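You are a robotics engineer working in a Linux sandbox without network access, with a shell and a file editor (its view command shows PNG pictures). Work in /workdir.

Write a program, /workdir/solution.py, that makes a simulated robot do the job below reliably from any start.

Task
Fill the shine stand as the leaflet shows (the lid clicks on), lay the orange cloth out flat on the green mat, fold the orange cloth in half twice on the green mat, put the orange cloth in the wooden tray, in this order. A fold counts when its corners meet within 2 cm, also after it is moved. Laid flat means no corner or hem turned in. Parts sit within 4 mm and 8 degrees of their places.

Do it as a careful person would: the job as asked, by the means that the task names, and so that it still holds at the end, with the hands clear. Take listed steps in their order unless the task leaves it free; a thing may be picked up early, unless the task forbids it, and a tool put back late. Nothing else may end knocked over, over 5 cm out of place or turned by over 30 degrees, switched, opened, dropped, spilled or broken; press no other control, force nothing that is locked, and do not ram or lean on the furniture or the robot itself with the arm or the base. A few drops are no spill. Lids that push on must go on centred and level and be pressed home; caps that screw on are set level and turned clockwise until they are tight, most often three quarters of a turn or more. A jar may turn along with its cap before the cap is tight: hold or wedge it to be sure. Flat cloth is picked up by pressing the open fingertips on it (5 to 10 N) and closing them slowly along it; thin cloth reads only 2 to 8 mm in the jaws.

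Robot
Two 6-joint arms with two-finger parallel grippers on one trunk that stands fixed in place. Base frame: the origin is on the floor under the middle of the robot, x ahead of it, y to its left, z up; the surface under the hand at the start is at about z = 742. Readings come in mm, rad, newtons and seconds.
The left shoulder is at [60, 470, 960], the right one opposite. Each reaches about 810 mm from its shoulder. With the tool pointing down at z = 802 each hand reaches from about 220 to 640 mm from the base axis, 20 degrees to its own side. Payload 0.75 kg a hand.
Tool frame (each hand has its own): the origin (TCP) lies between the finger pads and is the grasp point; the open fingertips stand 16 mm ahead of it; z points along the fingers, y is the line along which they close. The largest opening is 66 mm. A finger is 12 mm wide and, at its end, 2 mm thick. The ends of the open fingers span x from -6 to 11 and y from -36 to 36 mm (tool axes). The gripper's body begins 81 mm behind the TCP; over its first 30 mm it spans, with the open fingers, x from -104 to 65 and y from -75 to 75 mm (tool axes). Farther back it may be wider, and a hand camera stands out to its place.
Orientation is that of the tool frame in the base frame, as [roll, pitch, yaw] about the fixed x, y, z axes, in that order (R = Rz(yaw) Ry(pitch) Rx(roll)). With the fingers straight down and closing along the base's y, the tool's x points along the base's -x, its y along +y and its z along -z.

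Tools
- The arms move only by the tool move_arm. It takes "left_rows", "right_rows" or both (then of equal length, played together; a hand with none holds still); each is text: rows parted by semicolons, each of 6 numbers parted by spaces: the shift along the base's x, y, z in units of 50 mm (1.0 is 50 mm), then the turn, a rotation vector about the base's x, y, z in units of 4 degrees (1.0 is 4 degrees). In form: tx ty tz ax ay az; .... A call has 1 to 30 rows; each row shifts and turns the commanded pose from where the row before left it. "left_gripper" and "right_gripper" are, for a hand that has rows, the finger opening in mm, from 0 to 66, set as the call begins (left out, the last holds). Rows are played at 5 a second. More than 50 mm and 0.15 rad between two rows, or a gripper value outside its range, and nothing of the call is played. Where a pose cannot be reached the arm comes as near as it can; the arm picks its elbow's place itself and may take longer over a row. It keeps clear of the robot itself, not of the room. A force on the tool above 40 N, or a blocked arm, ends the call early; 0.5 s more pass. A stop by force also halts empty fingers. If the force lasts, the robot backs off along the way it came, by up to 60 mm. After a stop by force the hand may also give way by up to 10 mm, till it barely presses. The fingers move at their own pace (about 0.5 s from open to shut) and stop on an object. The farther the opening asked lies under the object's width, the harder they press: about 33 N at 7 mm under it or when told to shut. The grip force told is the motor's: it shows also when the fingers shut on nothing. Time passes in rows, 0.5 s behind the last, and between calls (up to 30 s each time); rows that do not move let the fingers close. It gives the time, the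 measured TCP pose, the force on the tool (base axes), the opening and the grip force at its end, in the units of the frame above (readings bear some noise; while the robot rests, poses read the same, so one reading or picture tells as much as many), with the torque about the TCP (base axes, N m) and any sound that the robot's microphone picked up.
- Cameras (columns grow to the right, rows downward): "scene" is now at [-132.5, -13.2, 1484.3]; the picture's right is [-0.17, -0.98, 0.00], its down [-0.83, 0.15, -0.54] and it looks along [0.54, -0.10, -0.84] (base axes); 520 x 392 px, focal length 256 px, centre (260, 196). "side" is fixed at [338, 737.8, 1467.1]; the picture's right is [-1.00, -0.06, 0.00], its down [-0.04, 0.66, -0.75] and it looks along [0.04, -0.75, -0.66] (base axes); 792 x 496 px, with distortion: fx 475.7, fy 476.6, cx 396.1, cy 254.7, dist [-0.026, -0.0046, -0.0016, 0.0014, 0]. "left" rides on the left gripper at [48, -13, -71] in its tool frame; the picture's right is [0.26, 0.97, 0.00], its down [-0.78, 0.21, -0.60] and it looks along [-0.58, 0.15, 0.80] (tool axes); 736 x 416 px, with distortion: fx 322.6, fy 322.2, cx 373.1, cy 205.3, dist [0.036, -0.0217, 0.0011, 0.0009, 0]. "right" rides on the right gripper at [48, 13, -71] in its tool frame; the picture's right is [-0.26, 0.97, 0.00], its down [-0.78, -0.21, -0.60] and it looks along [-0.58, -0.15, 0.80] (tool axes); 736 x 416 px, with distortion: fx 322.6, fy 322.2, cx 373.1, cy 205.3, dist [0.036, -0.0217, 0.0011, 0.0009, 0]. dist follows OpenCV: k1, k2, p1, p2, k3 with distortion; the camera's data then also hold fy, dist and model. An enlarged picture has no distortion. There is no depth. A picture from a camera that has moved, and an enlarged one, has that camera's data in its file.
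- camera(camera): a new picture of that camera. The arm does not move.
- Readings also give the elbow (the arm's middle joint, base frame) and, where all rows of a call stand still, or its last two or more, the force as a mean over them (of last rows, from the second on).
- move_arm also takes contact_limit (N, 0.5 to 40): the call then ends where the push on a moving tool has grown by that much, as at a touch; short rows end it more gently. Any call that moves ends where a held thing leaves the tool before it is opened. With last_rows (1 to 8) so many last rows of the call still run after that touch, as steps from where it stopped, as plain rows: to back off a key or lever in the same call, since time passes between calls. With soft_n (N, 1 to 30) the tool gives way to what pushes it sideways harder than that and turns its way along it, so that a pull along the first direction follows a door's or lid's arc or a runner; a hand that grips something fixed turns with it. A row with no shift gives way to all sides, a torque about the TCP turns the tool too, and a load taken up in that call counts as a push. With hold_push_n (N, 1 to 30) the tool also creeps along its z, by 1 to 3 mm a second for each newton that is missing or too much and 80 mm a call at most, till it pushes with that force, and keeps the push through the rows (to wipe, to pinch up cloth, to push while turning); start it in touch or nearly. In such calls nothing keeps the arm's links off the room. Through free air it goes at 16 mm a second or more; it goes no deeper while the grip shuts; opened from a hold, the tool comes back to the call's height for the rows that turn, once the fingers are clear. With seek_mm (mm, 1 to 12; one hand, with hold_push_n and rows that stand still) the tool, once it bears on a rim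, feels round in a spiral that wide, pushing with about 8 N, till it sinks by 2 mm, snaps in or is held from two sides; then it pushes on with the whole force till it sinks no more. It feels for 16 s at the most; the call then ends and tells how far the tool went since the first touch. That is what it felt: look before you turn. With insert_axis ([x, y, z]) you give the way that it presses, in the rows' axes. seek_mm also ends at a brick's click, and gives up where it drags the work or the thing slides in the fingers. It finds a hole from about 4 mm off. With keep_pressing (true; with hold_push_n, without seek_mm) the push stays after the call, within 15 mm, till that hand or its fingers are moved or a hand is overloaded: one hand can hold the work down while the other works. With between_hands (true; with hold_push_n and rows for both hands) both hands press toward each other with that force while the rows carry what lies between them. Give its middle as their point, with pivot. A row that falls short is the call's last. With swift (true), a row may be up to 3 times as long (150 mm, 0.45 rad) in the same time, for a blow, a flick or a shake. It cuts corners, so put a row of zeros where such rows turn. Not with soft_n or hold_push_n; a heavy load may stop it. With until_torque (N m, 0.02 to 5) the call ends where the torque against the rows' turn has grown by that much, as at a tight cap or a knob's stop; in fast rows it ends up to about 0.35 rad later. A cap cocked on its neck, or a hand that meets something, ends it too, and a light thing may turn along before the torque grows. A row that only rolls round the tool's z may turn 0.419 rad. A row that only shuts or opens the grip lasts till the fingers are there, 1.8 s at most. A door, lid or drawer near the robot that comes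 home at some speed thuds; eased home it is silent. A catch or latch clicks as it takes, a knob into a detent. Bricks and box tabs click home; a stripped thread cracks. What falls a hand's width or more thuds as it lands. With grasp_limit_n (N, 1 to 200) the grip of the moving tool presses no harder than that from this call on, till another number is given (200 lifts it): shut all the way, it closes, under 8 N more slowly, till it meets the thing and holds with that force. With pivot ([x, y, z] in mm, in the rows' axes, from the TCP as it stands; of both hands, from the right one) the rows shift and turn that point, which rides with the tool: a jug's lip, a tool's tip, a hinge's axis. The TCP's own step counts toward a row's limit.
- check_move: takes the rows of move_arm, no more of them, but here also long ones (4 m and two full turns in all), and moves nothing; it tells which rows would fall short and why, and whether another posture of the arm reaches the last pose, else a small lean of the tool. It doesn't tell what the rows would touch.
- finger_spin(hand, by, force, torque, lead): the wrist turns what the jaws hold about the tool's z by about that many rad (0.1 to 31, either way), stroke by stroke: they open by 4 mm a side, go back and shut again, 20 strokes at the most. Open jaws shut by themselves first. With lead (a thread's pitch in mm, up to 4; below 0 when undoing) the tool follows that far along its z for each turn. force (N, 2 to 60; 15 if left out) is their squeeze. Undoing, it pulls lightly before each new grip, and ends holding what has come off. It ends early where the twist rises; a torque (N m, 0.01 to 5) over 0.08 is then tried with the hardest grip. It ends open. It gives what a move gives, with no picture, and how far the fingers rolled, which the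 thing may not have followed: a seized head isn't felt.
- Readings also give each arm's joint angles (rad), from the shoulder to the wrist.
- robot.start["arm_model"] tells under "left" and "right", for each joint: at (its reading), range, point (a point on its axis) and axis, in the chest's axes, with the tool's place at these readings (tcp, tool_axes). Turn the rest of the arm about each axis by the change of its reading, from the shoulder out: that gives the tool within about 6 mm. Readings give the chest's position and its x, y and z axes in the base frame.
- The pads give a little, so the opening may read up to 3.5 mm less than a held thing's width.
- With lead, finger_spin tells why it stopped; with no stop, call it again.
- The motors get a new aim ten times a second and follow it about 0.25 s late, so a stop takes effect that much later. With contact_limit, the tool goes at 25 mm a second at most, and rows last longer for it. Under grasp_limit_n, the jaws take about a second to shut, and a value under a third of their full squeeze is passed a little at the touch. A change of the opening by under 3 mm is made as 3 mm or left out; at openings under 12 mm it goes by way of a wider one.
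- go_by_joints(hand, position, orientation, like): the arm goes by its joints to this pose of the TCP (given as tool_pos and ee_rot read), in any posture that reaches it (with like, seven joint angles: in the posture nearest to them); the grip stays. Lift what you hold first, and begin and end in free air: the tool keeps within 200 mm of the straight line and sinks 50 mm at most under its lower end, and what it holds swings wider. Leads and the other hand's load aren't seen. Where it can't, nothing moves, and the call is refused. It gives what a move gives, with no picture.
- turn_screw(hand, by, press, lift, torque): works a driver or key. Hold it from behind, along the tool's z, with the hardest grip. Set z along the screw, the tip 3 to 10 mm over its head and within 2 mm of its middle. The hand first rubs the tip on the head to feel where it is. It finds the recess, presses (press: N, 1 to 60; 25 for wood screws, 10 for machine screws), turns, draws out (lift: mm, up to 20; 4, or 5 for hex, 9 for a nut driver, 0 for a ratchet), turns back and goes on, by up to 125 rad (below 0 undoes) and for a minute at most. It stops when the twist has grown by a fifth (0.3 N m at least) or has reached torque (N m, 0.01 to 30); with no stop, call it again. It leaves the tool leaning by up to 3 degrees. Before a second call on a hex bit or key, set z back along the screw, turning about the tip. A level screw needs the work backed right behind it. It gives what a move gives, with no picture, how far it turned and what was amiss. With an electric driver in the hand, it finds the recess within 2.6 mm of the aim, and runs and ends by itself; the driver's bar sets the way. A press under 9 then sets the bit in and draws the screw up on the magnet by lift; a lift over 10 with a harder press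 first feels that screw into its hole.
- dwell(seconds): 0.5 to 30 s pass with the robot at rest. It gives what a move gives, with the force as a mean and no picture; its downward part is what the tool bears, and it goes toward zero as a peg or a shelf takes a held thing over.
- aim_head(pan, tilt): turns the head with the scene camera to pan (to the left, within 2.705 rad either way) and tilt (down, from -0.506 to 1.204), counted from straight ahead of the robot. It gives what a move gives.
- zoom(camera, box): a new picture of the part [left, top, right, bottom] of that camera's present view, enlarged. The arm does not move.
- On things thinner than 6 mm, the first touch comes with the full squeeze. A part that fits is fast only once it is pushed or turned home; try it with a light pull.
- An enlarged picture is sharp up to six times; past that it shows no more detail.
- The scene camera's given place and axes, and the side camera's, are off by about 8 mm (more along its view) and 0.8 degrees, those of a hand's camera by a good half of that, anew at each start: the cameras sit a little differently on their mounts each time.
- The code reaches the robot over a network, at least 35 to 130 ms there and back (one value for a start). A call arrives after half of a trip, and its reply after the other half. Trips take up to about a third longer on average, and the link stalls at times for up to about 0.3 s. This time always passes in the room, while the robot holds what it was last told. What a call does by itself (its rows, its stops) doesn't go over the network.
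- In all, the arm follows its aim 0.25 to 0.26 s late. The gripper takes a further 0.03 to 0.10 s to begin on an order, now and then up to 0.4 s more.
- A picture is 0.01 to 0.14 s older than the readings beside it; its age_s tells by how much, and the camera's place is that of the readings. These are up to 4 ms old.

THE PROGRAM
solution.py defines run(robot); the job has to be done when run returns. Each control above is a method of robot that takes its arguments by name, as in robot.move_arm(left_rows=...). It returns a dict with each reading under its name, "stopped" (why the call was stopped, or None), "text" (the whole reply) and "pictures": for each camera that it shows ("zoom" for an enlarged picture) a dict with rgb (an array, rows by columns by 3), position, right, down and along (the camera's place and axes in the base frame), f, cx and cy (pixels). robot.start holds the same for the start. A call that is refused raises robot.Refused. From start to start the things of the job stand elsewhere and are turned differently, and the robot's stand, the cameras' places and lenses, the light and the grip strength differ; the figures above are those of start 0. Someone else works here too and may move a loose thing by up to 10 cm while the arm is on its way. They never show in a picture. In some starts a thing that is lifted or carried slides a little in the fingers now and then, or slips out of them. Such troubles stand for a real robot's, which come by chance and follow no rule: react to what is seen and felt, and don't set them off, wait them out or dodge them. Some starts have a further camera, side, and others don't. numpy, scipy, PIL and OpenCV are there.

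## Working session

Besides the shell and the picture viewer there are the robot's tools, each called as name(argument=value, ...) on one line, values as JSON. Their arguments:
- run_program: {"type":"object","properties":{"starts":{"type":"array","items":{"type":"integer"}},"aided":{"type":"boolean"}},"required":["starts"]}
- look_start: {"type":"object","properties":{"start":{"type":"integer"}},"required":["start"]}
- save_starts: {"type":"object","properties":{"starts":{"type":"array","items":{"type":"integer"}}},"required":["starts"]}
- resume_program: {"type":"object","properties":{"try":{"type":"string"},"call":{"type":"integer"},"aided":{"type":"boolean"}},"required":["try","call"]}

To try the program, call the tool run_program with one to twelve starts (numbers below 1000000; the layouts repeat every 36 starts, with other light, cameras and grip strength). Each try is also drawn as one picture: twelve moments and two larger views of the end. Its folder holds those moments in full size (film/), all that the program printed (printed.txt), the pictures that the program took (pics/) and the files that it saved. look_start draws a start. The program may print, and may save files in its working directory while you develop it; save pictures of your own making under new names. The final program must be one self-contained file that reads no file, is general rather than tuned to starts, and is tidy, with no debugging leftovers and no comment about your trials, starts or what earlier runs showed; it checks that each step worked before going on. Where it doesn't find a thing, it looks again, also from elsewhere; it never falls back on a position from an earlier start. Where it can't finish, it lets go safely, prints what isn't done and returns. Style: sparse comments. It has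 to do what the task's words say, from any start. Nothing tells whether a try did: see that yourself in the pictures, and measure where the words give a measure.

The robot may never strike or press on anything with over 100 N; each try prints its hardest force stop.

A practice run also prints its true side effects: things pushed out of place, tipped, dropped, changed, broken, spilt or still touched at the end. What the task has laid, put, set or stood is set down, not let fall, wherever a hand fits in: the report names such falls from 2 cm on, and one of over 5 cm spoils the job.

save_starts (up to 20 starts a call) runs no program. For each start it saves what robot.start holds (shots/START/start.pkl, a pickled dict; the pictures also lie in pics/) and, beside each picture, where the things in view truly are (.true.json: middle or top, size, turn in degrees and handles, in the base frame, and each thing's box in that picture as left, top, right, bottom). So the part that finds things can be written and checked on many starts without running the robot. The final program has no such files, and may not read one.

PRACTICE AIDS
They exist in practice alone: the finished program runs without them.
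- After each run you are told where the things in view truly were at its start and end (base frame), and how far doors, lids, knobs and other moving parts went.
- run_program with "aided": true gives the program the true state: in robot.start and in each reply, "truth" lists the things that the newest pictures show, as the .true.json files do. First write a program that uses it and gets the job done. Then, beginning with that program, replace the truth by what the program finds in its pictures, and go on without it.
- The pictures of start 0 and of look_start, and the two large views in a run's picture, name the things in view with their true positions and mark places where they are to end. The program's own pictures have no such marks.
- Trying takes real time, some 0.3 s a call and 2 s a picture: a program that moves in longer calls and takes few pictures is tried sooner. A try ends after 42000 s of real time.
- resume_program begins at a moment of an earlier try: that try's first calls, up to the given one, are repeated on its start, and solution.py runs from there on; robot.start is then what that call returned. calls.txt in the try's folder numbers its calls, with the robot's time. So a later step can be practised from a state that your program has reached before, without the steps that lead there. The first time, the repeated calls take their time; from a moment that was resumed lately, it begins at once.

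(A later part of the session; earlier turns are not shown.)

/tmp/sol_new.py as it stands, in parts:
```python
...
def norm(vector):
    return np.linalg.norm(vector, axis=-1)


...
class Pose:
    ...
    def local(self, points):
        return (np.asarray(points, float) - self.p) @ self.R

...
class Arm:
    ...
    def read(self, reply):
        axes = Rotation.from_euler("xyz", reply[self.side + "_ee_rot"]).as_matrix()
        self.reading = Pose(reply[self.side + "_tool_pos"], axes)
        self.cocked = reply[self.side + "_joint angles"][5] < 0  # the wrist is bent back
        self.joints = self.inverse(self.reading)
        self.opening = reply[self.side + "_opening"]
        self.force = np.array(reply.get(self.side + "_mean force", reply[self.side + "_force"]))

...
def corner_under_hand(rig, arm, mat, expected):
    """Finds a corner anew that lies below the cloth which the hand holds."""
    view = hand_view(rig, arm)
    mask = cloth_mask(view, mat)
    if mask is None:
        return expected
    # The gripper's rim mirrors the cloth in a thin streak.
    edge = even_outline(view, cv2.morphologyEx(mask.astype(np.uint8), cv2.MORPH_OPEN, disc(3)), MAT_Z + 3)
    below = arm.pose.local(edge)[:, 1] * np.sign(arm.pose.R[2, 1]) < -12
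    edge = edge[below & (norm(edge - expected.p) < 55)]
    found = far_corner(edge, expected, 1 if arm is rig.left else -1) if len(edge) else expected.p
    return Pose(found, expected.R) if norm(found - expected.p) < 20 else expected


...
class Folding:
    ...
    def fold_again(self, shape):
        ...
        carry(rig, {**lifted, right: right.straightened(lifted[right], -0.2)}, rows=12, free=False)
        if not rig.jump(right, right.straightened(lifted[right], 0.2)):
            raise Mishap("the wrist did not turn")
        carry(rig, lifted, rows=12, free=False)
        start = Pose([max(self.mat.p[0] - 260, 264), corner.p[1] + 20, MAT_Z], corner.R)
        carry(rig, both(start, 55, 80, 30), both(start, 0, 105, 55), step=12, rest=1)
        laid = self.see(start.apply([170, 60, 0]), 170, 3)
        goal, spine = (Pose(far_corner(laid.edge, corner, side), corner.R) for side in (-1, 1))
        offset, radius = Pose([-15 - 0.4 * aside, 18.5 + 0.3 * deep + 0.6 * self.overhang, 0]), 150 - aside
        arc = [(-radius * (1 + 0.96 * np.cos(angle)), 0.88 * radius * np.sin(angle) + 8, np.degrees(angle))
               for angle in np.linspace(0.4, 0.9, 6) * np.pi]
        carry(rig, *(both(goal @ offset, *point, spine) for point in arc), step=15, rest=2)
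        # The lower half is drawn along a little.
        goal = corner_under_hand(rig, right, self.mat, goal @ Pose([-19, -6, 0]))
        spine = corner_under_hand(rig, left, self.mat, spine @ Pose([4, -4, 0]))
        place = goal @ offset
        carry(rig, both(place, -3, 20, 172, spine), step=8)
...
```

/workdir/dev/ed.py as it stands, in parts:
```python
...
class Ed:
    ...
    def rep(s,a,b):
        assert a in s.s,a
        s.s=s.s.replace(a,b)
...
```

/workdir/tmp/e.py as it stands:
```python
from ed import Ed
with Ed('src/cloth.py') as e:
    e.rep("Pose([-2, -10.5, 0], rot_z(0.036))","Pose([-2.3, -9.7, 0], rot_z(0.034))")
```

```bash
cd /workdir && cat > dev/ad3.py <<'E'
import glob,re,sys,numpy as np
R=[]
for d in sum([sorted(glob.glob('/workdir/runs/%s_*'%r)) for r in sys.argv[1:]],[]):
    t=open(d+'/log.txt').read()
    a=re.findall(r'is_folded2 (.*)',t); b=re.findall(r'RESULT (f2|pat|face|stow) xy \d+ 3d (\d+)',t); c=re.findall(r'in tray (.*)',t)
    if a and b and b[-1][0]=='stow': R.append((int(b[-1][1]),d[14:],a[-1],[x[1] for x in b[-4:]],c[-1:]))
for r in sorted(R)[::-1][:30]: print(*r)
print('...')
for r in sorted(R)[::-1][30::4]: print(*r)
E
python3 dev/ad3.py 094 095 096 100 101 102 103 104; ls runs/101_start356
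```

```text
33 094_start363 [151,180] 0.93 0 0 [4,-2,0] ['22', '23', '33'] ['-24 [187,161]']
32 094_start368 [157,190] 0.84 0 0 [-6,-12,0] ['37', '37', '32'] ['-28 [192,161]']
26 101_start356 [157,191] 0.85 0 0 [-13,-2,0] ['21', '24', '22', '26'] ['-22 [204,156]']
24 102_start493 [158,185] 0.85 0 0 [4,1,0] ['18', '20', '20', '24'] ['-32 [155,155]']
22 095_start260 [157,184] 0.88 0 0 [3,-1,0] ['15', '16', '22'] ['-26 [162,163]']
20 103_start529 [156,185] 0.86 0 0 [-4,-1,0] ['16', '15', '15', '20'] ['-33 [158,154]']
20 100_start140 [159,186] 0.84 0 0 [1,1,0] ['14', '17', '17', '20'] ['-30 [163,157]']
18 102_start536 [161,186] 0.85 0 0 [4,0,0] ['17', '16', '18', '18'] ['-30 [157,160]']
18 101_start248 [159,190] 0.86 5 0 [-4,-1,0] ['19', '21', '20', '18'] ['-21 [166,151]']
18 100_start32 [156,186] 0.85 0 0 [-4,-2,0] ['18', '18', '35', '18'] ['-32 [188,153]']
18 100_start212 [146,187] 0.93 0 0 [0,-10,0] ['18', '18', '23', '18'] ['-24 [196,156]']
18 095_start300 [153,186] 0.89 0 0 [1,-1,0] ['17', '18', '18'] ['-28 [190,155]']
17 104_start745 [156,183] 0.88 0 0 [-5,-5,0] ['17', '21', '20', '17'] ['-29 [195,156]']
17 103_start464 [158,185] 0.87 0 0 [-1,1,0] ['20', '21', '22', '17'] ['-27 [194,158]']
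17 101_start284 [157,182] 0.86 0 0 [-4,-5,0] ['17', '27', '13', '17'] ['-26 [199,162]']
17 100_start192 [155,186] 0.87 0 0 [1,-6,0] ['16', '15', '14', '17'] ['-29 [199,152]']
17 096_start1 [149,184] 0.91 0 0 [4,-5,0] ['17', '12', '12', '17'] ['-28 [194,159]']
16 104_start723 [151,186] 0.89 0 0 [0,-10,0] ['19', '18', '17', '16'] ['-29 [197,156]']
16 100_start68 [155,185] 0.86 0 0 [-4,-4,0] ['17', '17', '14', '16'] ['-28 [159,155]']
16 100_start120 [150,187] 0.89 0 0 [3,-5,0] ['15', '16', '15', '16'] ['-26 [196,158]']
16 096_start15 [152,184] 0.9 0 0 [11,-5,0] ['20', '15', '15', '16'] ['-29 [196,158]']
16 095_start43 [147,185] 0.92 0 0 [1,-9,0] ['16', '16', '16'] ['-26 [194,157]']
16 094_start330 [148,185] 0.91 0 0 [1,-9,0] ['22', '20', '16'] ['-28 [194,160]']
16 094_start268 [148,186] 0.89 0 0 [7,-8,0] ['18', '16', '16'] ['-30 [195,154]']
15 104_start788 [158,183] 0.87 0 0 [-4,-6,0] ['16', '16', '18', '15'] ['-28 [196,155]']
15 102_start732 [157,184] 0.88 0 0 [3,-9,0] ['17', '16', '15', '15'] ['-29 [196,159]']
15 102_start660 [155,186] 0.87 0 0 [-6,-6,0] ['12', '12', '11', '15'] ['-29 [198,155]']
15 096_start17 [149,185] 0.9 0 0 [5,-3,0] ['19', '16', '15', '15'] ['-26 [191,159]']
15 095_start41 [151,186] 0.89 0 0 [-1,-2,0] ['16', '17', '15'] ['-29 [190,153]']
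15 094_start407 [149,185] 0.91 0 0 [5,-5,0] ['17', '15', '15'] ['-28 [197,156]']
...
14 104_start768 [155,184] 0.87 0 0 [6,-8,0] ['16', '14', '14', '14'] ['-27 [197,159]']
14 102_start512 [155,184] 0.87 0 0 [5,-6,0] ['15', '12', '12', '14'] ['-27 [191,155]']
14 101_start588 [152,187] 0.88 0 0 [7,-3,0] ['18', '13', '13', '14'] ['-23 [197,158]']
14 096_start3 [154,184] 0.89 0 0 [15,3,0] ['20', '15', '16', '14'] ['-35 [155,158]']
14 094_start401 [152,186] 0.88 0 0 [3,-3,0] ['15', '14', '14'] ['-29 [190,161]']
13 104_start752 [154,183] 0.88 0 0 [-1,-6,0] ['14', '12', '13', '13'] ['-28 [202,155]']
13 100_start84 [154,183] 0.89 0 0 [5,-8,0] ['15', '12', '13', '13'] ['-30 [196,153]']
13 095_start372 [161,183] 0.84 0 0 [-1,-3,0] ['24', '22', '13'] ['-28 [194,156]']
12 104_start735 [152,184] 0.88 0 0 [-3,-9,0] ['13', '12', '11', '12'] ['-29 [199,154]']
12 101_start428 [148,186] 0.9 0 0 [1,-7,0] ['13', '12', '11', '12'] ['-27 [199,157]']
12 095_start332 [147,186] 0.91 0 0 [-2,-3,0] ['13', '14', '12'] ['-29 [199,159]']
12 094_start225 [150,184] 0.91 0 0 [3,-7,0] ['16', '16', '12'] ['-30 [198,154]']
11 096_start6 [149,185] 0.9 0 0 [-2,-7,0] ['14', '12', '12', '11'] ['-31 [196,155]']
9 102_start452 [152,184] 0.89 0 0 [5,-6,0] ['17', '15', '15', '9'] ['-28 [194,157]']
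calls.txt
face.pkl
filled.pkl
film
film.png
flat.pkl
flat0.pkl
fold1.pkl
fold2.pkl
k01 wax tin near.pkl
k02 wax tin held.pkl
k03 wax tin placed.pkl
k04 tin lid near.pkl
k05 tin lid near.pkl
k06 tin lid held.pkl
k07 tin lid placed.pkl
k08 brush near.pkl
k09 brush near.pkl
k10 brush near.pkl
k11 brush held.pkl
k12 brush held.pkl
k13 brush held.pkl
k14 brush held.pkl
k15 brush held.pkl
k16 brush near.pkl
k17 brush near.pkl
k18 brush held.pkl
k19 brush placed.pkl
k20 bottle near.pkl
k21 bottle held.pkl
k22 bottle placed.pkl
k23 dauber near.pkl
k24 dauber held.pkl
k25 dauber placed.pkl
k26 flat0.pkl
k27 flat.pkl
k28 lay1.pkl
k29 fold1.pkl
k30 turn.pkl
k31 l0.pkl
k32 l1.pkl
k33 l2.pkl
k34 t0.pkl
k35 t1.pkl
k36 t2.pkl
k37 t3.pkl
k38 held.pkl
k39 apex.pkl
k40 set.pkl
k41 out.pkl
k42 fold2.pkl
k43 pat.pkl
k44 face.pkl
k45 r0.pkl
k46 r1.pkl
k47 r2.pkl
k48 tray.pkl
log.txt
pat.pkl
pics
printed.txt
solution.py
turn.pkl
v_apex.png
v_face.png
v_flat.png
v_flat0.png
v_fold1.png
v_fold2.png
v_gl.png
v_gr.png
v_h2.png
v_held.png
v_hl.png
v_hr.png
v_in.png
v_l0.png
v_l1.png
v_l2.png
v_lay1.png
v_lowh.png
v_lowl.png
v_lowr.png
v_out.png
v_pat.png
v_r0.png
v_r1.png
v_r2.png
v_set.png
v_stand.png
v_sw1.png
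v_t0.png
v_t1.png
v_t2.png
v_t3.png
v_tray.png
v_turn.png
v_up.png
```

```bash
cd /workdir && PYTHONPATH=dev python3 - <<'E'
from ed import Ed
with Ed('src/cloth.py') as e:
    e.rep("18.5 + 0.3 * deep + 0.6 * self.overhang","18 + 0.3 * deep + 0.9 * self.overhang")
with Ed('src/clothvis.py') as e:
    e.rep("""    return Pose(found, expected.R) if norm(found - expected.p) < 20 else expected
""","""    # The pull runs along x, so the corner cannot have gone far across that.
    return expected @ Pose(np.clip(expected.local(found), [-20, -4, 0], [20, 4, 0]) * (norm(found - expected.p) < 20))
""")
E
python3 dev/build.py /tmp/sol_new.py && python3 dev/lint.py /tmp/sol_new.py; diff dev/solution_113.py /tmp/sol_new.py | grep -c '^[<>]'; cp dev/full.py solution.py; cat src/fill.py
```

```text
undefined set() lines 2313
314
from devlib import *
from calib import *
from things import *
from clear import *

# ---------------------------------------------------------------- filling the stand

POCKET_FLOOR, HOLDER_TOP, HOLDER_DEPTH, LID_SEAT = 8.0, 28.0, 24.0, 21.0
PAD = np.array([2.5, 0.0, 10.0])
GRIP_TILTS = [0, 8, -8, 16, -16, 22, -22, 28, -28, 34, -34, 40, -40, 48, 56]  # degrees off the part's axis
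FALLEN_TILTS = [-48, -56, 64, -64, 72, -72, 80, -80, 88]
BRUSH_ROLLS = [15, 22, 29]  # degrees about its length from which the brush drops onto its bristles
DETOURS = sorted(((lift, aside) for lift in range(0, 160, 8) for aside in (0, 50, -50, 100, -100)),
                 key=lambda way: way[0] + abs(way[1]) / 4)
ROBOT_BASE = Solid(Pose([-120, 0, 0]), (300, 700), 0, 870)
TABLE = Solid(Pose([0, 0, 0]), (2000, 2000), 0, TABLE_Z - 4)
DOUBT = []  # DEV


def by_faces(grip):
    """Whether the fingers close on a part's top and bottom."""
    return abs(grip.R[2, 1]) > 0.5


class Part:
    """A loose part: where the fingertips take it, and its seat and the rim round that on the stand.

    leans are the degrees from upright at which it may be set down on the table to drop onto a face."""

    def __init__(self, kind, width, tip_z, spot, seat_z, rim_z, leans, foot=TABLE_Z):
        self.kind, self.width, self.tip_z, self.foot = kind, width, tip_z, foot
        self.seat, self.depth, self.leans = at_height(spot, seat_z), rim_z - seat_z, leans
        self.rise, self.middle = kind.height - tip_z + 14, kind.height / 2 * UP
        self.pose = self.doubted = self.stood = self.seen_in = None
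        self.pieces = kind.pieces  # those that it is known by where it is now
        self.turns = np.radians(np.arange(-180, 180, 180 if kind.period else 15))
        half = kind.half + kind.radius
        self.points = (block(np.r_[-half, 0], np.r_[half, kind.height], 10) if kind.period
                       else lathe((kind.radius, 0), (kind.radius, kind.height))[::3])

    @property
    def tilt(self):
        return np.arccos(np.clip(self.pose.R[2, 2], -1, 1))

    @property
    def fallen(self):
        return self.tilt > 0.3

    @property
    def solid(self):
        if self.fallen:
            top = self.pose.apply(self.points)[:, 2].max()
            return post(self.pose.apply(self.middle), norm(self.points - self.middle).max(), top)
        return Solid(self.pose, self.kind.half, self.kind.radius, self.pose.p[2] + self.kind.height)

    def shell(self, pose):
        return pose.apply(self.middle + (self.points - self.middle) * 1.2)

    def hand(self, room):
        return hand_points(min(66, self.width + room))

    def attitudes(self, axis):
        """The ways in which it may have come to lie, if it looks longest along axis."""
        if self.kind.period:
            return [rot_z(heading(axis)) @ rot([roll, 0, 0]) for roll in (0, 0.6, -0.6, 1.5, -1.5, np.pi)]
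        if self.kind.height > self.width:
            return [np.eye(3)] + [rot_z(heading(way)) @ rot_y(np.pi / 2) for way in (axis, -axis)]
        return [rot(tilt * way) for tilt, count in ((0, 1), (0.6, 6), (1.5, 10), (np.pi, 1))
                for way in circle(np.zeros(3), 1, count)[0]]

    def resting(self, axes):
        """Its pose with those axes, its middle over the origin and its lowest point level with that."""
        return Pose(at_height(-axes @ self.middle, -(self.points @ axes[2]).min()), axes)

    def grip(self, yaw, tilt, shift):
        """The tool's pose in the part's frame."""
        axes = rot_z(yaw) @ rot_y(-tilt) @ TOOL_DOWN
        height = self.tip_z + 6 * np.cos(tilt) + 6 * abs(np.sin(tilt))
        return Pose(height * UP + shift * towards(yaw) - axes @ PAD, axes)

    def stray_grips(self):
        """All grips from above as it lies; a brush on its side is taken by its back and its bristles."""
        low = self.pose.apply(self.points)[:, 2].min()
        waists = [Pose((self.tip_z + 6) * UP)] + [Pose(self.middle, rot([np.pi / 2, 0, 0]))] * bool(self.kind.period)
        for waist, yaw, tilt in product(waists, self.turns, np.radians(np.arange(-180, 180, 6))):
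            tool = self.pose @ waist @ Pose([0, 0, 0], rot_z(yaw) @ rot_y(tilt) @ TOOL_DOWN) @ Pose(-PAD)
            if tool.R[2, 2] < -0.55 and abs(tool.R[2, 1]) < 0.5:
                sunk = low + 2 + 6 * abs(tool.R[2, 0]) - tool.apply(FINGERTIP)[2]
                yield self.pose.inverse() @ tool.shifted(max(sunk, 0) * UP)


class Filling:
    def __init__(self, rig, mat):
        self.rig, self.mat, self.arm = rig, mat, rig.left
        self.tin = Part(TIN, 52, 13, TIN_POCKET, POCKET_FLOOR, STAND_TOP, [0, 15, 30, 42, 90, 180])
        self.lid = Part(LID, 54, 2, TIN_POCKET, POCKET_FLOOR + LID_SEAT, POCKET_FLOOR + TIN.height,
                        [0, 30, 45, 55, 65, 71, 180])
        self.brush = Part(BRUSH, 34, 15, SLOT, POCKET_FLOOR, STAND_TOP, [0, 25, 45, 55, 65, 180])
        self.bottle = Part(BOTTLE, 31, 28, BOTTLE_POCKET, POCKET_FLOOR, STAND_TOP, [0, 90])
        self.dauber = Part(DAUBER, 24, 82, BUSH, POCKET_FLOOR, BUSH_TOP, [85], TABLE_Z + HOLDER_TOP - HOLDER_DEPTH)
        self.parts = [self.tin, self.lid, self.brush, self.bottle, self.dauber]
        self.middle = mat.apply([-40, 340, 0])
        self.stand, self.fixed = None, [ROBOT_BASE]

    def solids(self, but=None):
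        return self.fixed + [part.solid for part in self.parts if part is not but and part.pose]

    def close_views(self, point):
        views = [look_from_hand(self.rig, self.arm, point, turn) for turn in (-0.9, 0.4)]
        self.rig.park(self.arm)
        return views

    def head_view(self, point, radius):
        view = self.rig.head_view(point, radius)
        hide_arm(view, self.arm)
        return view

    def outlooks(self):
        """Views of the stand's surroundings, each with the half sides of what to search in it."""
        yield self.head_view(self.middle + 20 * UP, 330), (260, 280)
        yield self.head_view(self.middle + 20 * UP, 450), (330, 400)
        for shift in ((-90, -70, 0), (-90, 80, 0), (70, 80, 0), (70, -70, 0)):
            view = look_from_hand(self.rig, self.arm, self.middle + shift, distance=260)
            self.rig.park(self.arm)
            yield view, (330, 400)

    def locate(self, part, view, half):
        """Finds a loose part on the table or on top of the stand."""
        pose, support = part.kind.search(view, self.middle, half, part.foot)
        if pose:
            top = view.project(pose.p + part.kind.height * UP)
            raised = view.on_level(top, TABLE_Z + STAND_TOP + part.kind.height)
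            if box_distance(self.stand.local(raised), STAND.half, 0) < 0:
                pose, support = part.kind.search(view, raised, (90, 90), TABLE_Z + STAND_TOP)
        log('   ', part.kind.name, round(support, 2), end='')  # DEV
        if support > part.kind.enough:
            part.pose, part.stood, part.seen_in, part.pieces = pose, pose, view, part.kind.pieces
        return support > part.kind.enough

    def locate_leaning(self, overview):
        """Finds the dauber by its head where it leans in its holder or in the bush, perhaps stuck halfway."""
        part, head = self.dauber, DAUBER.pieces[:1]
        for foot, depth in (part.stood, HOLDER_DEPTH), (self.goal(part), part.depth):
            views = self.close_views(foot.p + DAUBER.height * UP) + [overview]
            starts = [(depth, np.zeros(3))] + [(depth / 2, lean) for lean in circle(np.zeros(3), 0.15, 6)[0]]
            pose, support = max((fit_pose(views, head, foot @ Pose(depth * UP, rot(lean)) @ Pose(-sunk * UP),
                                          [0, 0, 5, 0.1, 0.1, 0], (14, 9, 6, 3, 1.5), Pose(sunk * UP))
                                 for sunk, lean in starts), key=lambda fit: fit[1])
            log('  leaning', depth, round(support, 2), foot.twist_to(pose) * S6, ptruth(self.rig, self.mat, part.kind, pose))  # DEV
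            keep('leaning', views, foot, pose)  # DEV
            if support > 0.6:
                part.pose, part.pieces = pose, head
                return True
        return False

    def changes(self, part, overview, others):
        """Where the picture has changed since the part was seen standing."""
        after = covered(overview, others)
        # The dauber's shaft is as pale as the table.
        if part is self.dauber:
            hide(after, part.shell(part.stood))
        else:
            after.hidden |= bare(overview)
        return changed_spots(part.seen_in, after, level_grid(self.middle, (330, 400), TABLE_Z + 15))

    def locate_fallen(self, part, overview, found):
        """Finds a part however it lies, where it was found or else where the picture has changed."""
        body, middle = part.kind.body, part.middle
        others = [other.shell(other.pose) for other in self.parts if other.pose and other is not part]
        spots = part.pose.apply(part.points) if found else self.changes(part, overview, others)
        if len(spots) < 100 and not found:
            return False
        centre = spots.mean(0)
        axis = np.linalg.svd(spots - centre, full_matrices=False)[2][0]
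        along = (spots - centre) @ axis
        pixel = overview.project(centre + axis * (along.min() + along.max()) / 2)
        views = [covered(view, others) for view in self.close_views(centre) + [overview]]
        fits = []
        for axes, floor in product(part.attitudes(axis), TABLE_Z + np.array([0, 9, 18, 28])):
            start = Pose(overview.on_level(pixel, floor + part.resting(axes).apply(middle)[2]), axes) @ Pose(-middle)
            pose, support = fit_pose(views, body, start, [5, 5, 5, 0.15, 0.15, 0.15 * bool(part.kind.period)],
                                     (14, 9, 6, 3, 1.5), Pose(middle))
            fits.append(((support - 0.4) * sum(len(silhouette(view, pose, body)[0]) for view in views), support, pose))
        _, support, pose = max(fits, key=lambda fit: fit[0])
        self.fits = fits  # DEV
        log('  fallen', len(spots), round(support, 2), pose.apply(middle), pose.R[:, 2], ptruth(self.rig, self.mat, part.kind, pose))  # DEV
        keep('fallen', views, part.seen_in, pose)  # DEV
        if support > 0.56:
            part.pose, part.pieces = pose, body
            if part.tilt < 0.1:
                part.pose = Pose(pose.apply(middle) - middle, rot_z(pose.yaw))
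        return support > 0.56

    def survey(self, first, doubtful=False):
        """Looks for the parts from first on, and closely at that one if it is missing or in doubt."""
        for count, (view, half) in enumerate(self.outlooks()):
            found = [self.locate(part, view, half) for part in self.parts[self.parts.index(first):]][0]
            log()  # DEV
            if count == 0 and first.stood and (doubtful or not found):
                found |= (first is self.dauber and self.locate_leaning(view)) or self.locate_fallen(first, view, found)
            if found:
                return
            keep('lost', view)  # DEV
        raise Trouble("the %s was not found" % first.kind.name)

    def find_stand(self):
        for view, half in self.outlooks():
            self.stand, support = STAND.search(view, self.middle, half)
            if support > STAND.enough:
                break
        else:
            raise Trouble("the shine stand was not found")
        plate = find_plate(view, self.middle, (300, 400))
        self.survey(self.dauber)
        pose, support = STAND.refine(self.close_views(self.stand.p + STAND_TOP * UP), self.stand)
        log('stand', round(support, 2), self.mat.local(self.stand.p), self.mat.local(pose.p), round((pose.yaw - self.mat.yaw) * 57, 2))  # DEV
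        if support > STAND.enough:
            self.stand = pose
        self.fixed += [Solid(self.stand, STAND.half, 0, TABLE_Z + STAND_TOP),
                       post(self.stand.apply(at_height(BUSH, 0)), 12, TABLE_Z + BUSH_TOP),
                       Solid(Pose(self.dauber.pose.p, self.mat.R), (20, 20), 0, TABLE_Z + HOLDER_TOP + 2)]
        if plate:
            self.fixed += [Solid(*plate, 1, TABLE_Z + 9), Solid(plate[0], plate[1] - 15, 0, TABLE_Z + 28)]

    def goal(self, part):
        if part is self.lid:
            return Pose(self.tin.pose.p + LID_SEAT * UP)
        return self.stand @ Pose(part.seat, rot_z(np.pi / 2))

    def plan(self, part):
        """A grip and the part's pose in its seat, or None; a slot that is too far otherwise is entered leaning."""
        goal = self.goal(part)
        for lean in (0, 0.2, 0.28) if part is self.brush else (0,):
            planned = self.roomiest(part, Pose(goal.p + 14 * lean * UP, rot_y(-lean) @ goal.R))
            if planned:
                log('lean', lean)  # DEV
                return planned

    def merit(self, tool, points, solids, least=-np.inf):
        """How much room the hand has at that pose, less the strain on the arm."""
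        arm = self.arm
        if not (arm.can_take(tool) and arm.can_take(tool.shifted(45 * UP))):
            return -np.inf
        q, room = arm.joints_for(tool), min(clearance(tool, solids, points), 12)
        return room - 0.5 * q[5] ** 2 - 2 * q[3] ** 2 - 25 * max(0, q[1] - 0.85) if room > least else -np.inf

    def roomiest(self, part, goal):
        """The grip and the turn of the goal that leave the hand most room; None if there are none."""
        solids, turns = self.solids(part) + [TABLE] * int(part.fallen), part.turns
        wide, narrow = part.hand(14), part.hand(8)
        best, least = (-np.inf,), -2 if part.fallen else -np.inf
        for shift in (0, 12, -12) if part.kind.period else (0,):
            for tilt in np.radians(GRIP_TILTS + FALLEN_TILTS * int(part.fallen)):
                grips = [part.grip(turn, tilt, shift) for turn in turns]
                taking = np.array([self.merit(part.pose @ grip, wide, solids, least) for grip in grips])
                setting = np.array([self.merit(goal @ grip, narrow, solids[:1] + solids[2:], least) for grip in grips])
                score = (min(taking.max(), setting.max()) + 0.2 * (taking.max() + setting.max())
                         - 8 * abs(tilt) - 0.05 * abs(shift))
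                if score > best[0]:
                    best = score, grips[taking.argmax()], turns[setting.argmax()] - turns[taking.argmax()]
                    chosen = np.round([score, taking.max(), setting.max(), shift, tilt * 57.3])  # DEV
        if len(best) == 1:
            return None
        log('plan', part.kind.name, chosen)  # DEV
        return best[1], goal.turned(best[2])

    def free_spots(self, solids):
        grid = level_grid(self.mat.apply([-55, 365, 0]), (145, 115), TABLE_Z)[::5, ::5]
        room = np.min([solid.distance(grid.reshape(-1, 3)) for solid in solids], 0).reshape(grid.shape[:2])
        return grid[(room == ndimage.maximum_filter(room, 5)) & (room > 35)]

    def plan_righting(self, part):
        """A grip, and a pose on a free spot of the table from which the part drops nearer to upright."""
        solids, wide, narrow, options = self.solids(part), part.hand(14), part.hand(10), {}
        for grip in part.stray_grips() if part.fallen else ():
            taking = self.merit(part.pose @ grip, wide, solids, -2)
            if taking == -np.inf or clearance(part.pose @ grip, [TABLE], wide) < 4:
                continue
            axis, leans = (towards(0), BRUSH_ROLLS) if by_faces(grip) else (grip.R[:, 1], part.leans)
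            for lean in np.radians(np.r_[leans, np.negative(leans)]):
                rest = part.resting(rot(lean * axis))
                gap = max(2, 1 - (rest @ grip).apply(narrow)[:, 2].min())
                score, alike = taking - 18 * abs(lean) - 0.6 * gap, (abs(lean), *np.round((rest @ grip).R[2], 1))
                if gap < 29 and score > options.get(alike, [-np.inf])[0]:
                    options[alike] = score, grip, rest.shifted(gap * UP)
        places = [Pose(spot, rot_z(yaw)) for spot in self.free_spots(solids) for yaw in np.arange(16) * np.pi / 8]
        best = (-np.inf,)
        for score, grip, rest in sorted(options.values(), key=lambda option: -option[0])[:40]:
            for goal in (place @ rest for place in places if score + 27 > best[0]):
                room = clearance(goal, solids, part.points)
                setting = self.merit(goal @ grip, narrow, solids, 0) + min(room, 60) / 4
                setting -= norm(self.arm.joints_for(goal @ grip) - self.arm.joints_for(part.pose @ grip))
                if room > 4 and score + setting > best[0]:
                    best = score + setting, grip, goal
                    chosen = np.round([score, setting, goal.p[0], goal.p[1], np.degrees(np.arccos(goal.R[2, 2])), goal.apply(part.points)[:, 2].min() - TABLE_Z]), np.round((part.pose @ grip).R[2], 2) * 10, np.round((goal @ grip).R[2], 2) * 10  # DEV
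        if len(best) == 1:
            raise Trouble("the %s is out of reach" % part.kind.name)
        log('righting', part.kind.name, len(options), len(places) // 16, *chosen)  # DEV
        return best[1:]

    def turned_clear(self, part, goal, grip):
        """The goal, turned where a changed grip would leave the hand too little room at it."""
        beside = [solid for solid in self.solids(part) if not solid.covers(goal.p)]
        hand, turns = part.hand(8), sorted(part.turns, key=abs)
        merits = [min(self.merit(goal.turned(turn) @ grip, hand, beside), 3) - 3 * abs(turn) for turn in turns]
        if np.argmax(merits): log('  TURNED', turns[np.argmax(merits)], merits[0], max(merits))  # DEV
        return goal.turned(turns[np.argmax(merits)])

    def travel(self, goal, points, solids, **options):
        """Goes to goal by a low way on which points, in the tool's frame, pass over or beside everything."""
        arm = self.arm
        for lift, aside in (way for way in DETOURS if self.holding and "grip" not in options or not way[1]):
            height = max(arm.aim.p[2], goal.p[2]) + lift
            way = [arm.eased(Pose(at_height(pose.p, height), pose.R), 10) for pose in (arm.aim, goal)]
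            if aside:
                halfway = arm.line(*way, 40)[19]
                way.insert(1, halfway.shifted(aside * np.cross(unit(way[1].p - way[0].p), UP)))
            if (not aside or arm.can_take(way[1])) and all(
                    clearance(pose, solids, points) > 9 for ends in zip(way, way[1:]) for pose in arm.line(*ends, 24)):
                break
        if self.holding and "grip" not in options: log('  way', lift, aside)  # DEV
        return self.rig.move({arm: way + [goal]}, step=30, rest=3, **options)

    def withdraw(self, rise):
        arm = self.arm
        top = at_height(arm.aim.p, max(arm.aim.p[2] + rise + 10, TABLE_Z + 160))
        way = [arm.eased(arm.aim.shifted(rise * UP), 6), arm.easy_tool(top, arm.aim.yaw), arm.home]
        if not self.rig.move({arm: way}, free=False):
            self.rig.move({arm: [arm.easy_tool(top, arm.aim.yaw), arm.home]})

    @property
    def holding(self):
        return self.arm.opening > 5

    def take(self, part, grip):
        """Grips the part; returns where the tool has come to be on it, or None."""
        rig, arm = self.rig, self.arm
        expected, opening = part.pose, min(66, part.width + 14)
        if not self.travel((expected @ grip).shifted(part.rise * UP), hand_points(66), self.solids(), grip=66):
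            return None
        view = hand_view(rig, arm)
        turn = 0.03 if part.kind.period else 0
        pose, support = fit_pose([view], part.pieces, expected, [1, 1, 1, 0, 0, turn])
        log('  near', round(support, 2), pose.p - expected.p, ptruth(rig, self.mat, part.kind, pose))  # DEV
        keep(part.kind.name + ' near', view, pose)  # DEV
        if support > 0.45 and norm(expected.twist_to(pose) * [1, 1, 1, 0, 0, 60]) < 5:
            part.pose = pose
        else:
            # It has been moved, unless it is found in the same place again.
            again = part.doubted is not None and norm(part.doubted - expected.p) < 3
            part.doubted = expected.p
            if not again:
                return None
        tool = part.pose @ grip
        rig.move({arm: [tool.shifted((part.rise - 8) * UP)]}, grip=opening)
        rig.settle({arm: tool.shifted((part.rise - 9) * UP)}, 1.5, 2)
        if rig.move({arm: [tool]}, step=8, rest=1) and arm.pose.p[2] < tool.p[2] + 4:
            rig.move({arm: [tool]}, grip=0, grasp_limit_n=25, free=False)
            st(rig, '  shut', arm)  # DEV
            if abs(arm.opening - (part.kind.height if by_faces(grip) else part.width)) < 5:
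                grip = part.pose.inverse() @ arm.pose
                return grip.shifted(-grip.R[:, 1] * ((grip.p - by_faces(grip) * part.middle) @ grip.R[:, 1]))
            rig.move({arm: [tool]}, grip=opening, free=False)
        return None

    def set_aside(self, part, grip, goal):
        rig, arm = self.rig, self.arm
        points = np.r_[hand_points(part.width), grip.local(part.points)]
        rig.move({arm: [arm.aim.shifted(20 * UP)]}, step=8, free=False)
        for tool in (pose @ grip for pose in (goal, goal, part.pose) if self.holding):
            if self.travel(tool.shifted(16 * UP), points, self.solids(part) + [TABLE]):
                rig.settle({arm: tool.shifted(12 * UP)}, 1.5, 2)
                rig.move({arm: [tool]}, step=4, rest=1, free=False)
                break
        st(rig, '  aside', arm); peek(rig, goal.p, 110)  # DEV
        rig.move({arm: [arm.aim]}, grip=min(66, part.width + 10), rest=2, free=False)
        rig.move({arm: [arm.aim.shifted(-30 * arm.aim.R[:, 2])]}, step=8, free=False)

    def in_hand(self, part, grip):
        """Where the tool is on the held part, as the hand and the head see it."""
        arm = self.arm
        if arm.opening < part.width - 5:
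            # It has slid down and hangs by its narrow top.
            grip = grip.shifted((part.kind.height - 8 - grip.apply(PAD)[2]) * UP)
        held = arm.pose @ grip.inverse()
        views = [hand_view(self.rig, arm), self.head_view(held.apply(part.middle), 140)]
        pieces = part.kind.body if part is self.dauber else part.pieces
        spread = [3, 0.5, 2, 0 if part is self.brush else 0.005, 0.06, 0.005]
        pose, support = max((fit_pose(views, pieces, held, spread, reaches, grip @ Pose(PAD))
                             for reaches in ((3, 1.5, 0.8), (6, 3, 1.5, 0.8), (14, 9, 6, 3, 1.5, 0.8))),
                            key=lambda fit: fit[1])
        slip = arm.pose.inverse() @ pose @ grip; log('  in hand', round(support, 2), slip.apply(PAD) - PAD, np.degrees(rotvec(slip.R)), ptruth(self.rig, self.mat, part.kind, pose))  # DEV
        keep(part.kind.name + ' held', views, arm.pose, grip, slip)  # DEV
        return pose.inverse() @ arm.pose if support > 0.3 else grip

    def insert(self, tool, depth):
        """Lowers the held part by depth past a rim, stirring where it catches."""
        rig, arm = self.rig, self.arm
        tool = tool.shifted(-0.8 * towards(arm.outward(tool.p)))
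        rig.move({arm: [tool.shifted((depth + 4) * UP)]}, step=5, rest=1)
        rig.settle({arm: tool.shifted((depth + 3) * UP)}, 1.0, 2)
        height, radii = depth, [3.5, 2.5, 2.5, 1.5]
        ways = np.r_[circle(np.zeros(3), 1, 12)[0], np.zeros((1, 3))]
        for _ in range(10):
            level = height - 4.5 if height > max(depth - 7, 4.5) else min(height - 7, -1.5)
            rig.move({arm: [tool.shifted(level * UP)]}, step=2.5, rest=1, free=False)
            before, height = height, arm.pose.p[2] - tool.p[2]
            caught = height > min(before - 1, depth - 2.5)
            st(rig, '  down %.1f' % height, arm)  # DEV
            if height < (3.5 if caught else 2.5) or (caught and not radii) or not self.holding:
                break
            if caught:
                radius = radii.pop()
                rig.play({arm: [arm.straining(tool.shifted(height * UP + radius * way), 2.5 * way - 4.5 * UP)
                                for way in ways]}, free=False)
                height = arm.pose.p[2] - tool.p[2]
                st(rig, '  stir', arm)  # DEV
                arm.aim_anew()
        return height < 3.5 and self.holding

    def carry(self, part, grip, goal, depth):
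        """Brings the held part into a seat of that depth; returns the last grip and whether it sank home."""
        rig, arm = self.rig, self.arm
        rig.move({arm: [arm.aim.shifted((36 if part is self.dauber else 12) * UP)]}, step=8, free=False)
        for _ in range(5):
            points = np.r_[hand_points(part.width), grip.local(part.points)]
            if self.holding:
                goal = self.turned_clear(part, goal, grip)
                self.travel((goal @ grip).shifted((depth + 12) * UP), points, self.solids(part))
            if not self.holding:
                break
            planned, grip = grip, self.in_hand(part, grip)
            if norm(planned.twist_to(grip)[3:]) < 0.1 and self.insert(goal @ grip, depth):
                return grip, True
            peek(rig, goal.p + 25 * UP, 90)  # DEV
        return grip, False

    def press_lid(self, snaps):
        """Presses on the lid with the shut fingertips until it clicks."""
        rig, arm = self.rig, self.arm
        top = self.lid.pose.p + LID.height * UP
        tool = arm.easy_tool(top, arm.outward(top))
        tool = tool.shifted(-tool.R @ FINGERTIP)
        rig.move({arm: [tool.shifted(12 * UP)]}, grip=0, rest=3)
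        rig.move({arm: [tool.shifted(1.5 * UP)]}, step=3, free=False)
        for force in (8, 16, 23, 29, 34, 38):
            if not rig.move({arm: [arm.aim]}, rows=3, rest=1, push=-force * UP) or rig.snaps > snaps:
                break
        st(rig, '  pressed %d' % force, arm)  # DEV
        rig.move({arm: [tool.shifted(3 * UP), tool.shifted(25 * UP)]}, rows=3, free=False)
        rig.move({arm: [arm.aim]}, grip=66, rest=2, free=False)

    def sits(self, part, goal, views):
        """Whether the pictures show the part in its seat."""
        if part is self.dauber:
            pose, support = fit_pose(views, DAUBER.pieces[:1], goal, [0, 0, 1.5, 0.05, 0.05, 0], (9, 5, 3, 1.5))
        else:
            turns = [0, 0.02, 0.02] if part is self.brush else [0.02, 0.02, 0]
            pose, support = fit_pose(views, part.kind.pieces, goal, [1.5, 1.5, 1.5] + turns)
        middle = part.middle
        log('  placed', round(support, 2), pose.apply(middle) - goal.apply(middle), goal.twist_to(pose)[3:] * 57, ptruth(self.rig, self.mat, part.kind, goal))  # DEV
        keep(part.kind.name + ' placed', views, pose)  # DEV
        part.pose = Pose(at_height(pose.apply(middle), goal.p[2]), goal.R)
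        return (support > 0.3 and norm(pose.apply(middle) - goal.apply(middle)) < 5
                and norm(goal.twist_to(pose)[3:]) < 0.07)

    def checked(self, part, view):
        """Whether the part is in its seat; in doubt it is looked at from two more sides."""
        goal = self.goal(part)
        overview = self.head_view(goal.p + 30 * UP, 140)
        if self.sits(part, goal, [view, overview]):
            if DOUBT: log('  DOUBT', self.sits(part, goal, self.close_views(goal.p + part.kind.height * UP) + [overview]))  # DEV
            return True
        return self.sits(part, goal, self.close_views(goal.p + part.kind.height * UP) + [overview])

    def put(self, part, again):
        """One attempt to set the part in its seat, or else to right it; tells whether it sits there now."""
        rig, arm = self.rig, self.arm
        self.survey(part, again)
        planned = self.plan(part)
        grip, goal = planned or self.plan_righting(part)
        grip, snaps = self.take(part, grip), rig.snaps
        if grip and not planned:
            self.set_aside(part, grip, goal)
        if not (grip and planned):
            self.withdraw(part.rise + 20 * part.fallen)
            return False
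        grip, home = self.carry(part, grip, goal, part.depth)
        if self.holding and not home:
            back = part.stood if part.fallen else part.pose
            self.carry(part, grip, back, HOLDER_DEPTH if part is self.dauber else 3)
        if self.holding:
            rig.move({arm: [arm.pose]}, rows=2, push=-2 * UP)
            rig.move({arm: [arm.aim]}, grip=min(66, part.width + 10), free=False)
        rig.move({arm: [arm.eased(arm.aim.shifted(part.rise * UP), 6)]}, step=12, rest=3, free=False)
        if home and part is self.lid:
            part.pose = goal
            self.press_lid(snaps)
            home = rig.snaps > snaps
        view = hand_view(rig, arm)
        self.withdraw(20)
        return home and self.checked(part, view)

    def fill(self):
        self.find_stand()
        for part in self.parts:
            if not any(self.put(part, attempt > 0) for attempt in range(8)):
                raise Trouble("the %s could not be set in its place" % part.kind.name)
        log('ALL FILLED'); snap(self.rig, 'stand', self.stand.p + 30 * UP, 200); checkpoint(self.rig, self.mat, 'filled')  # DEV
```

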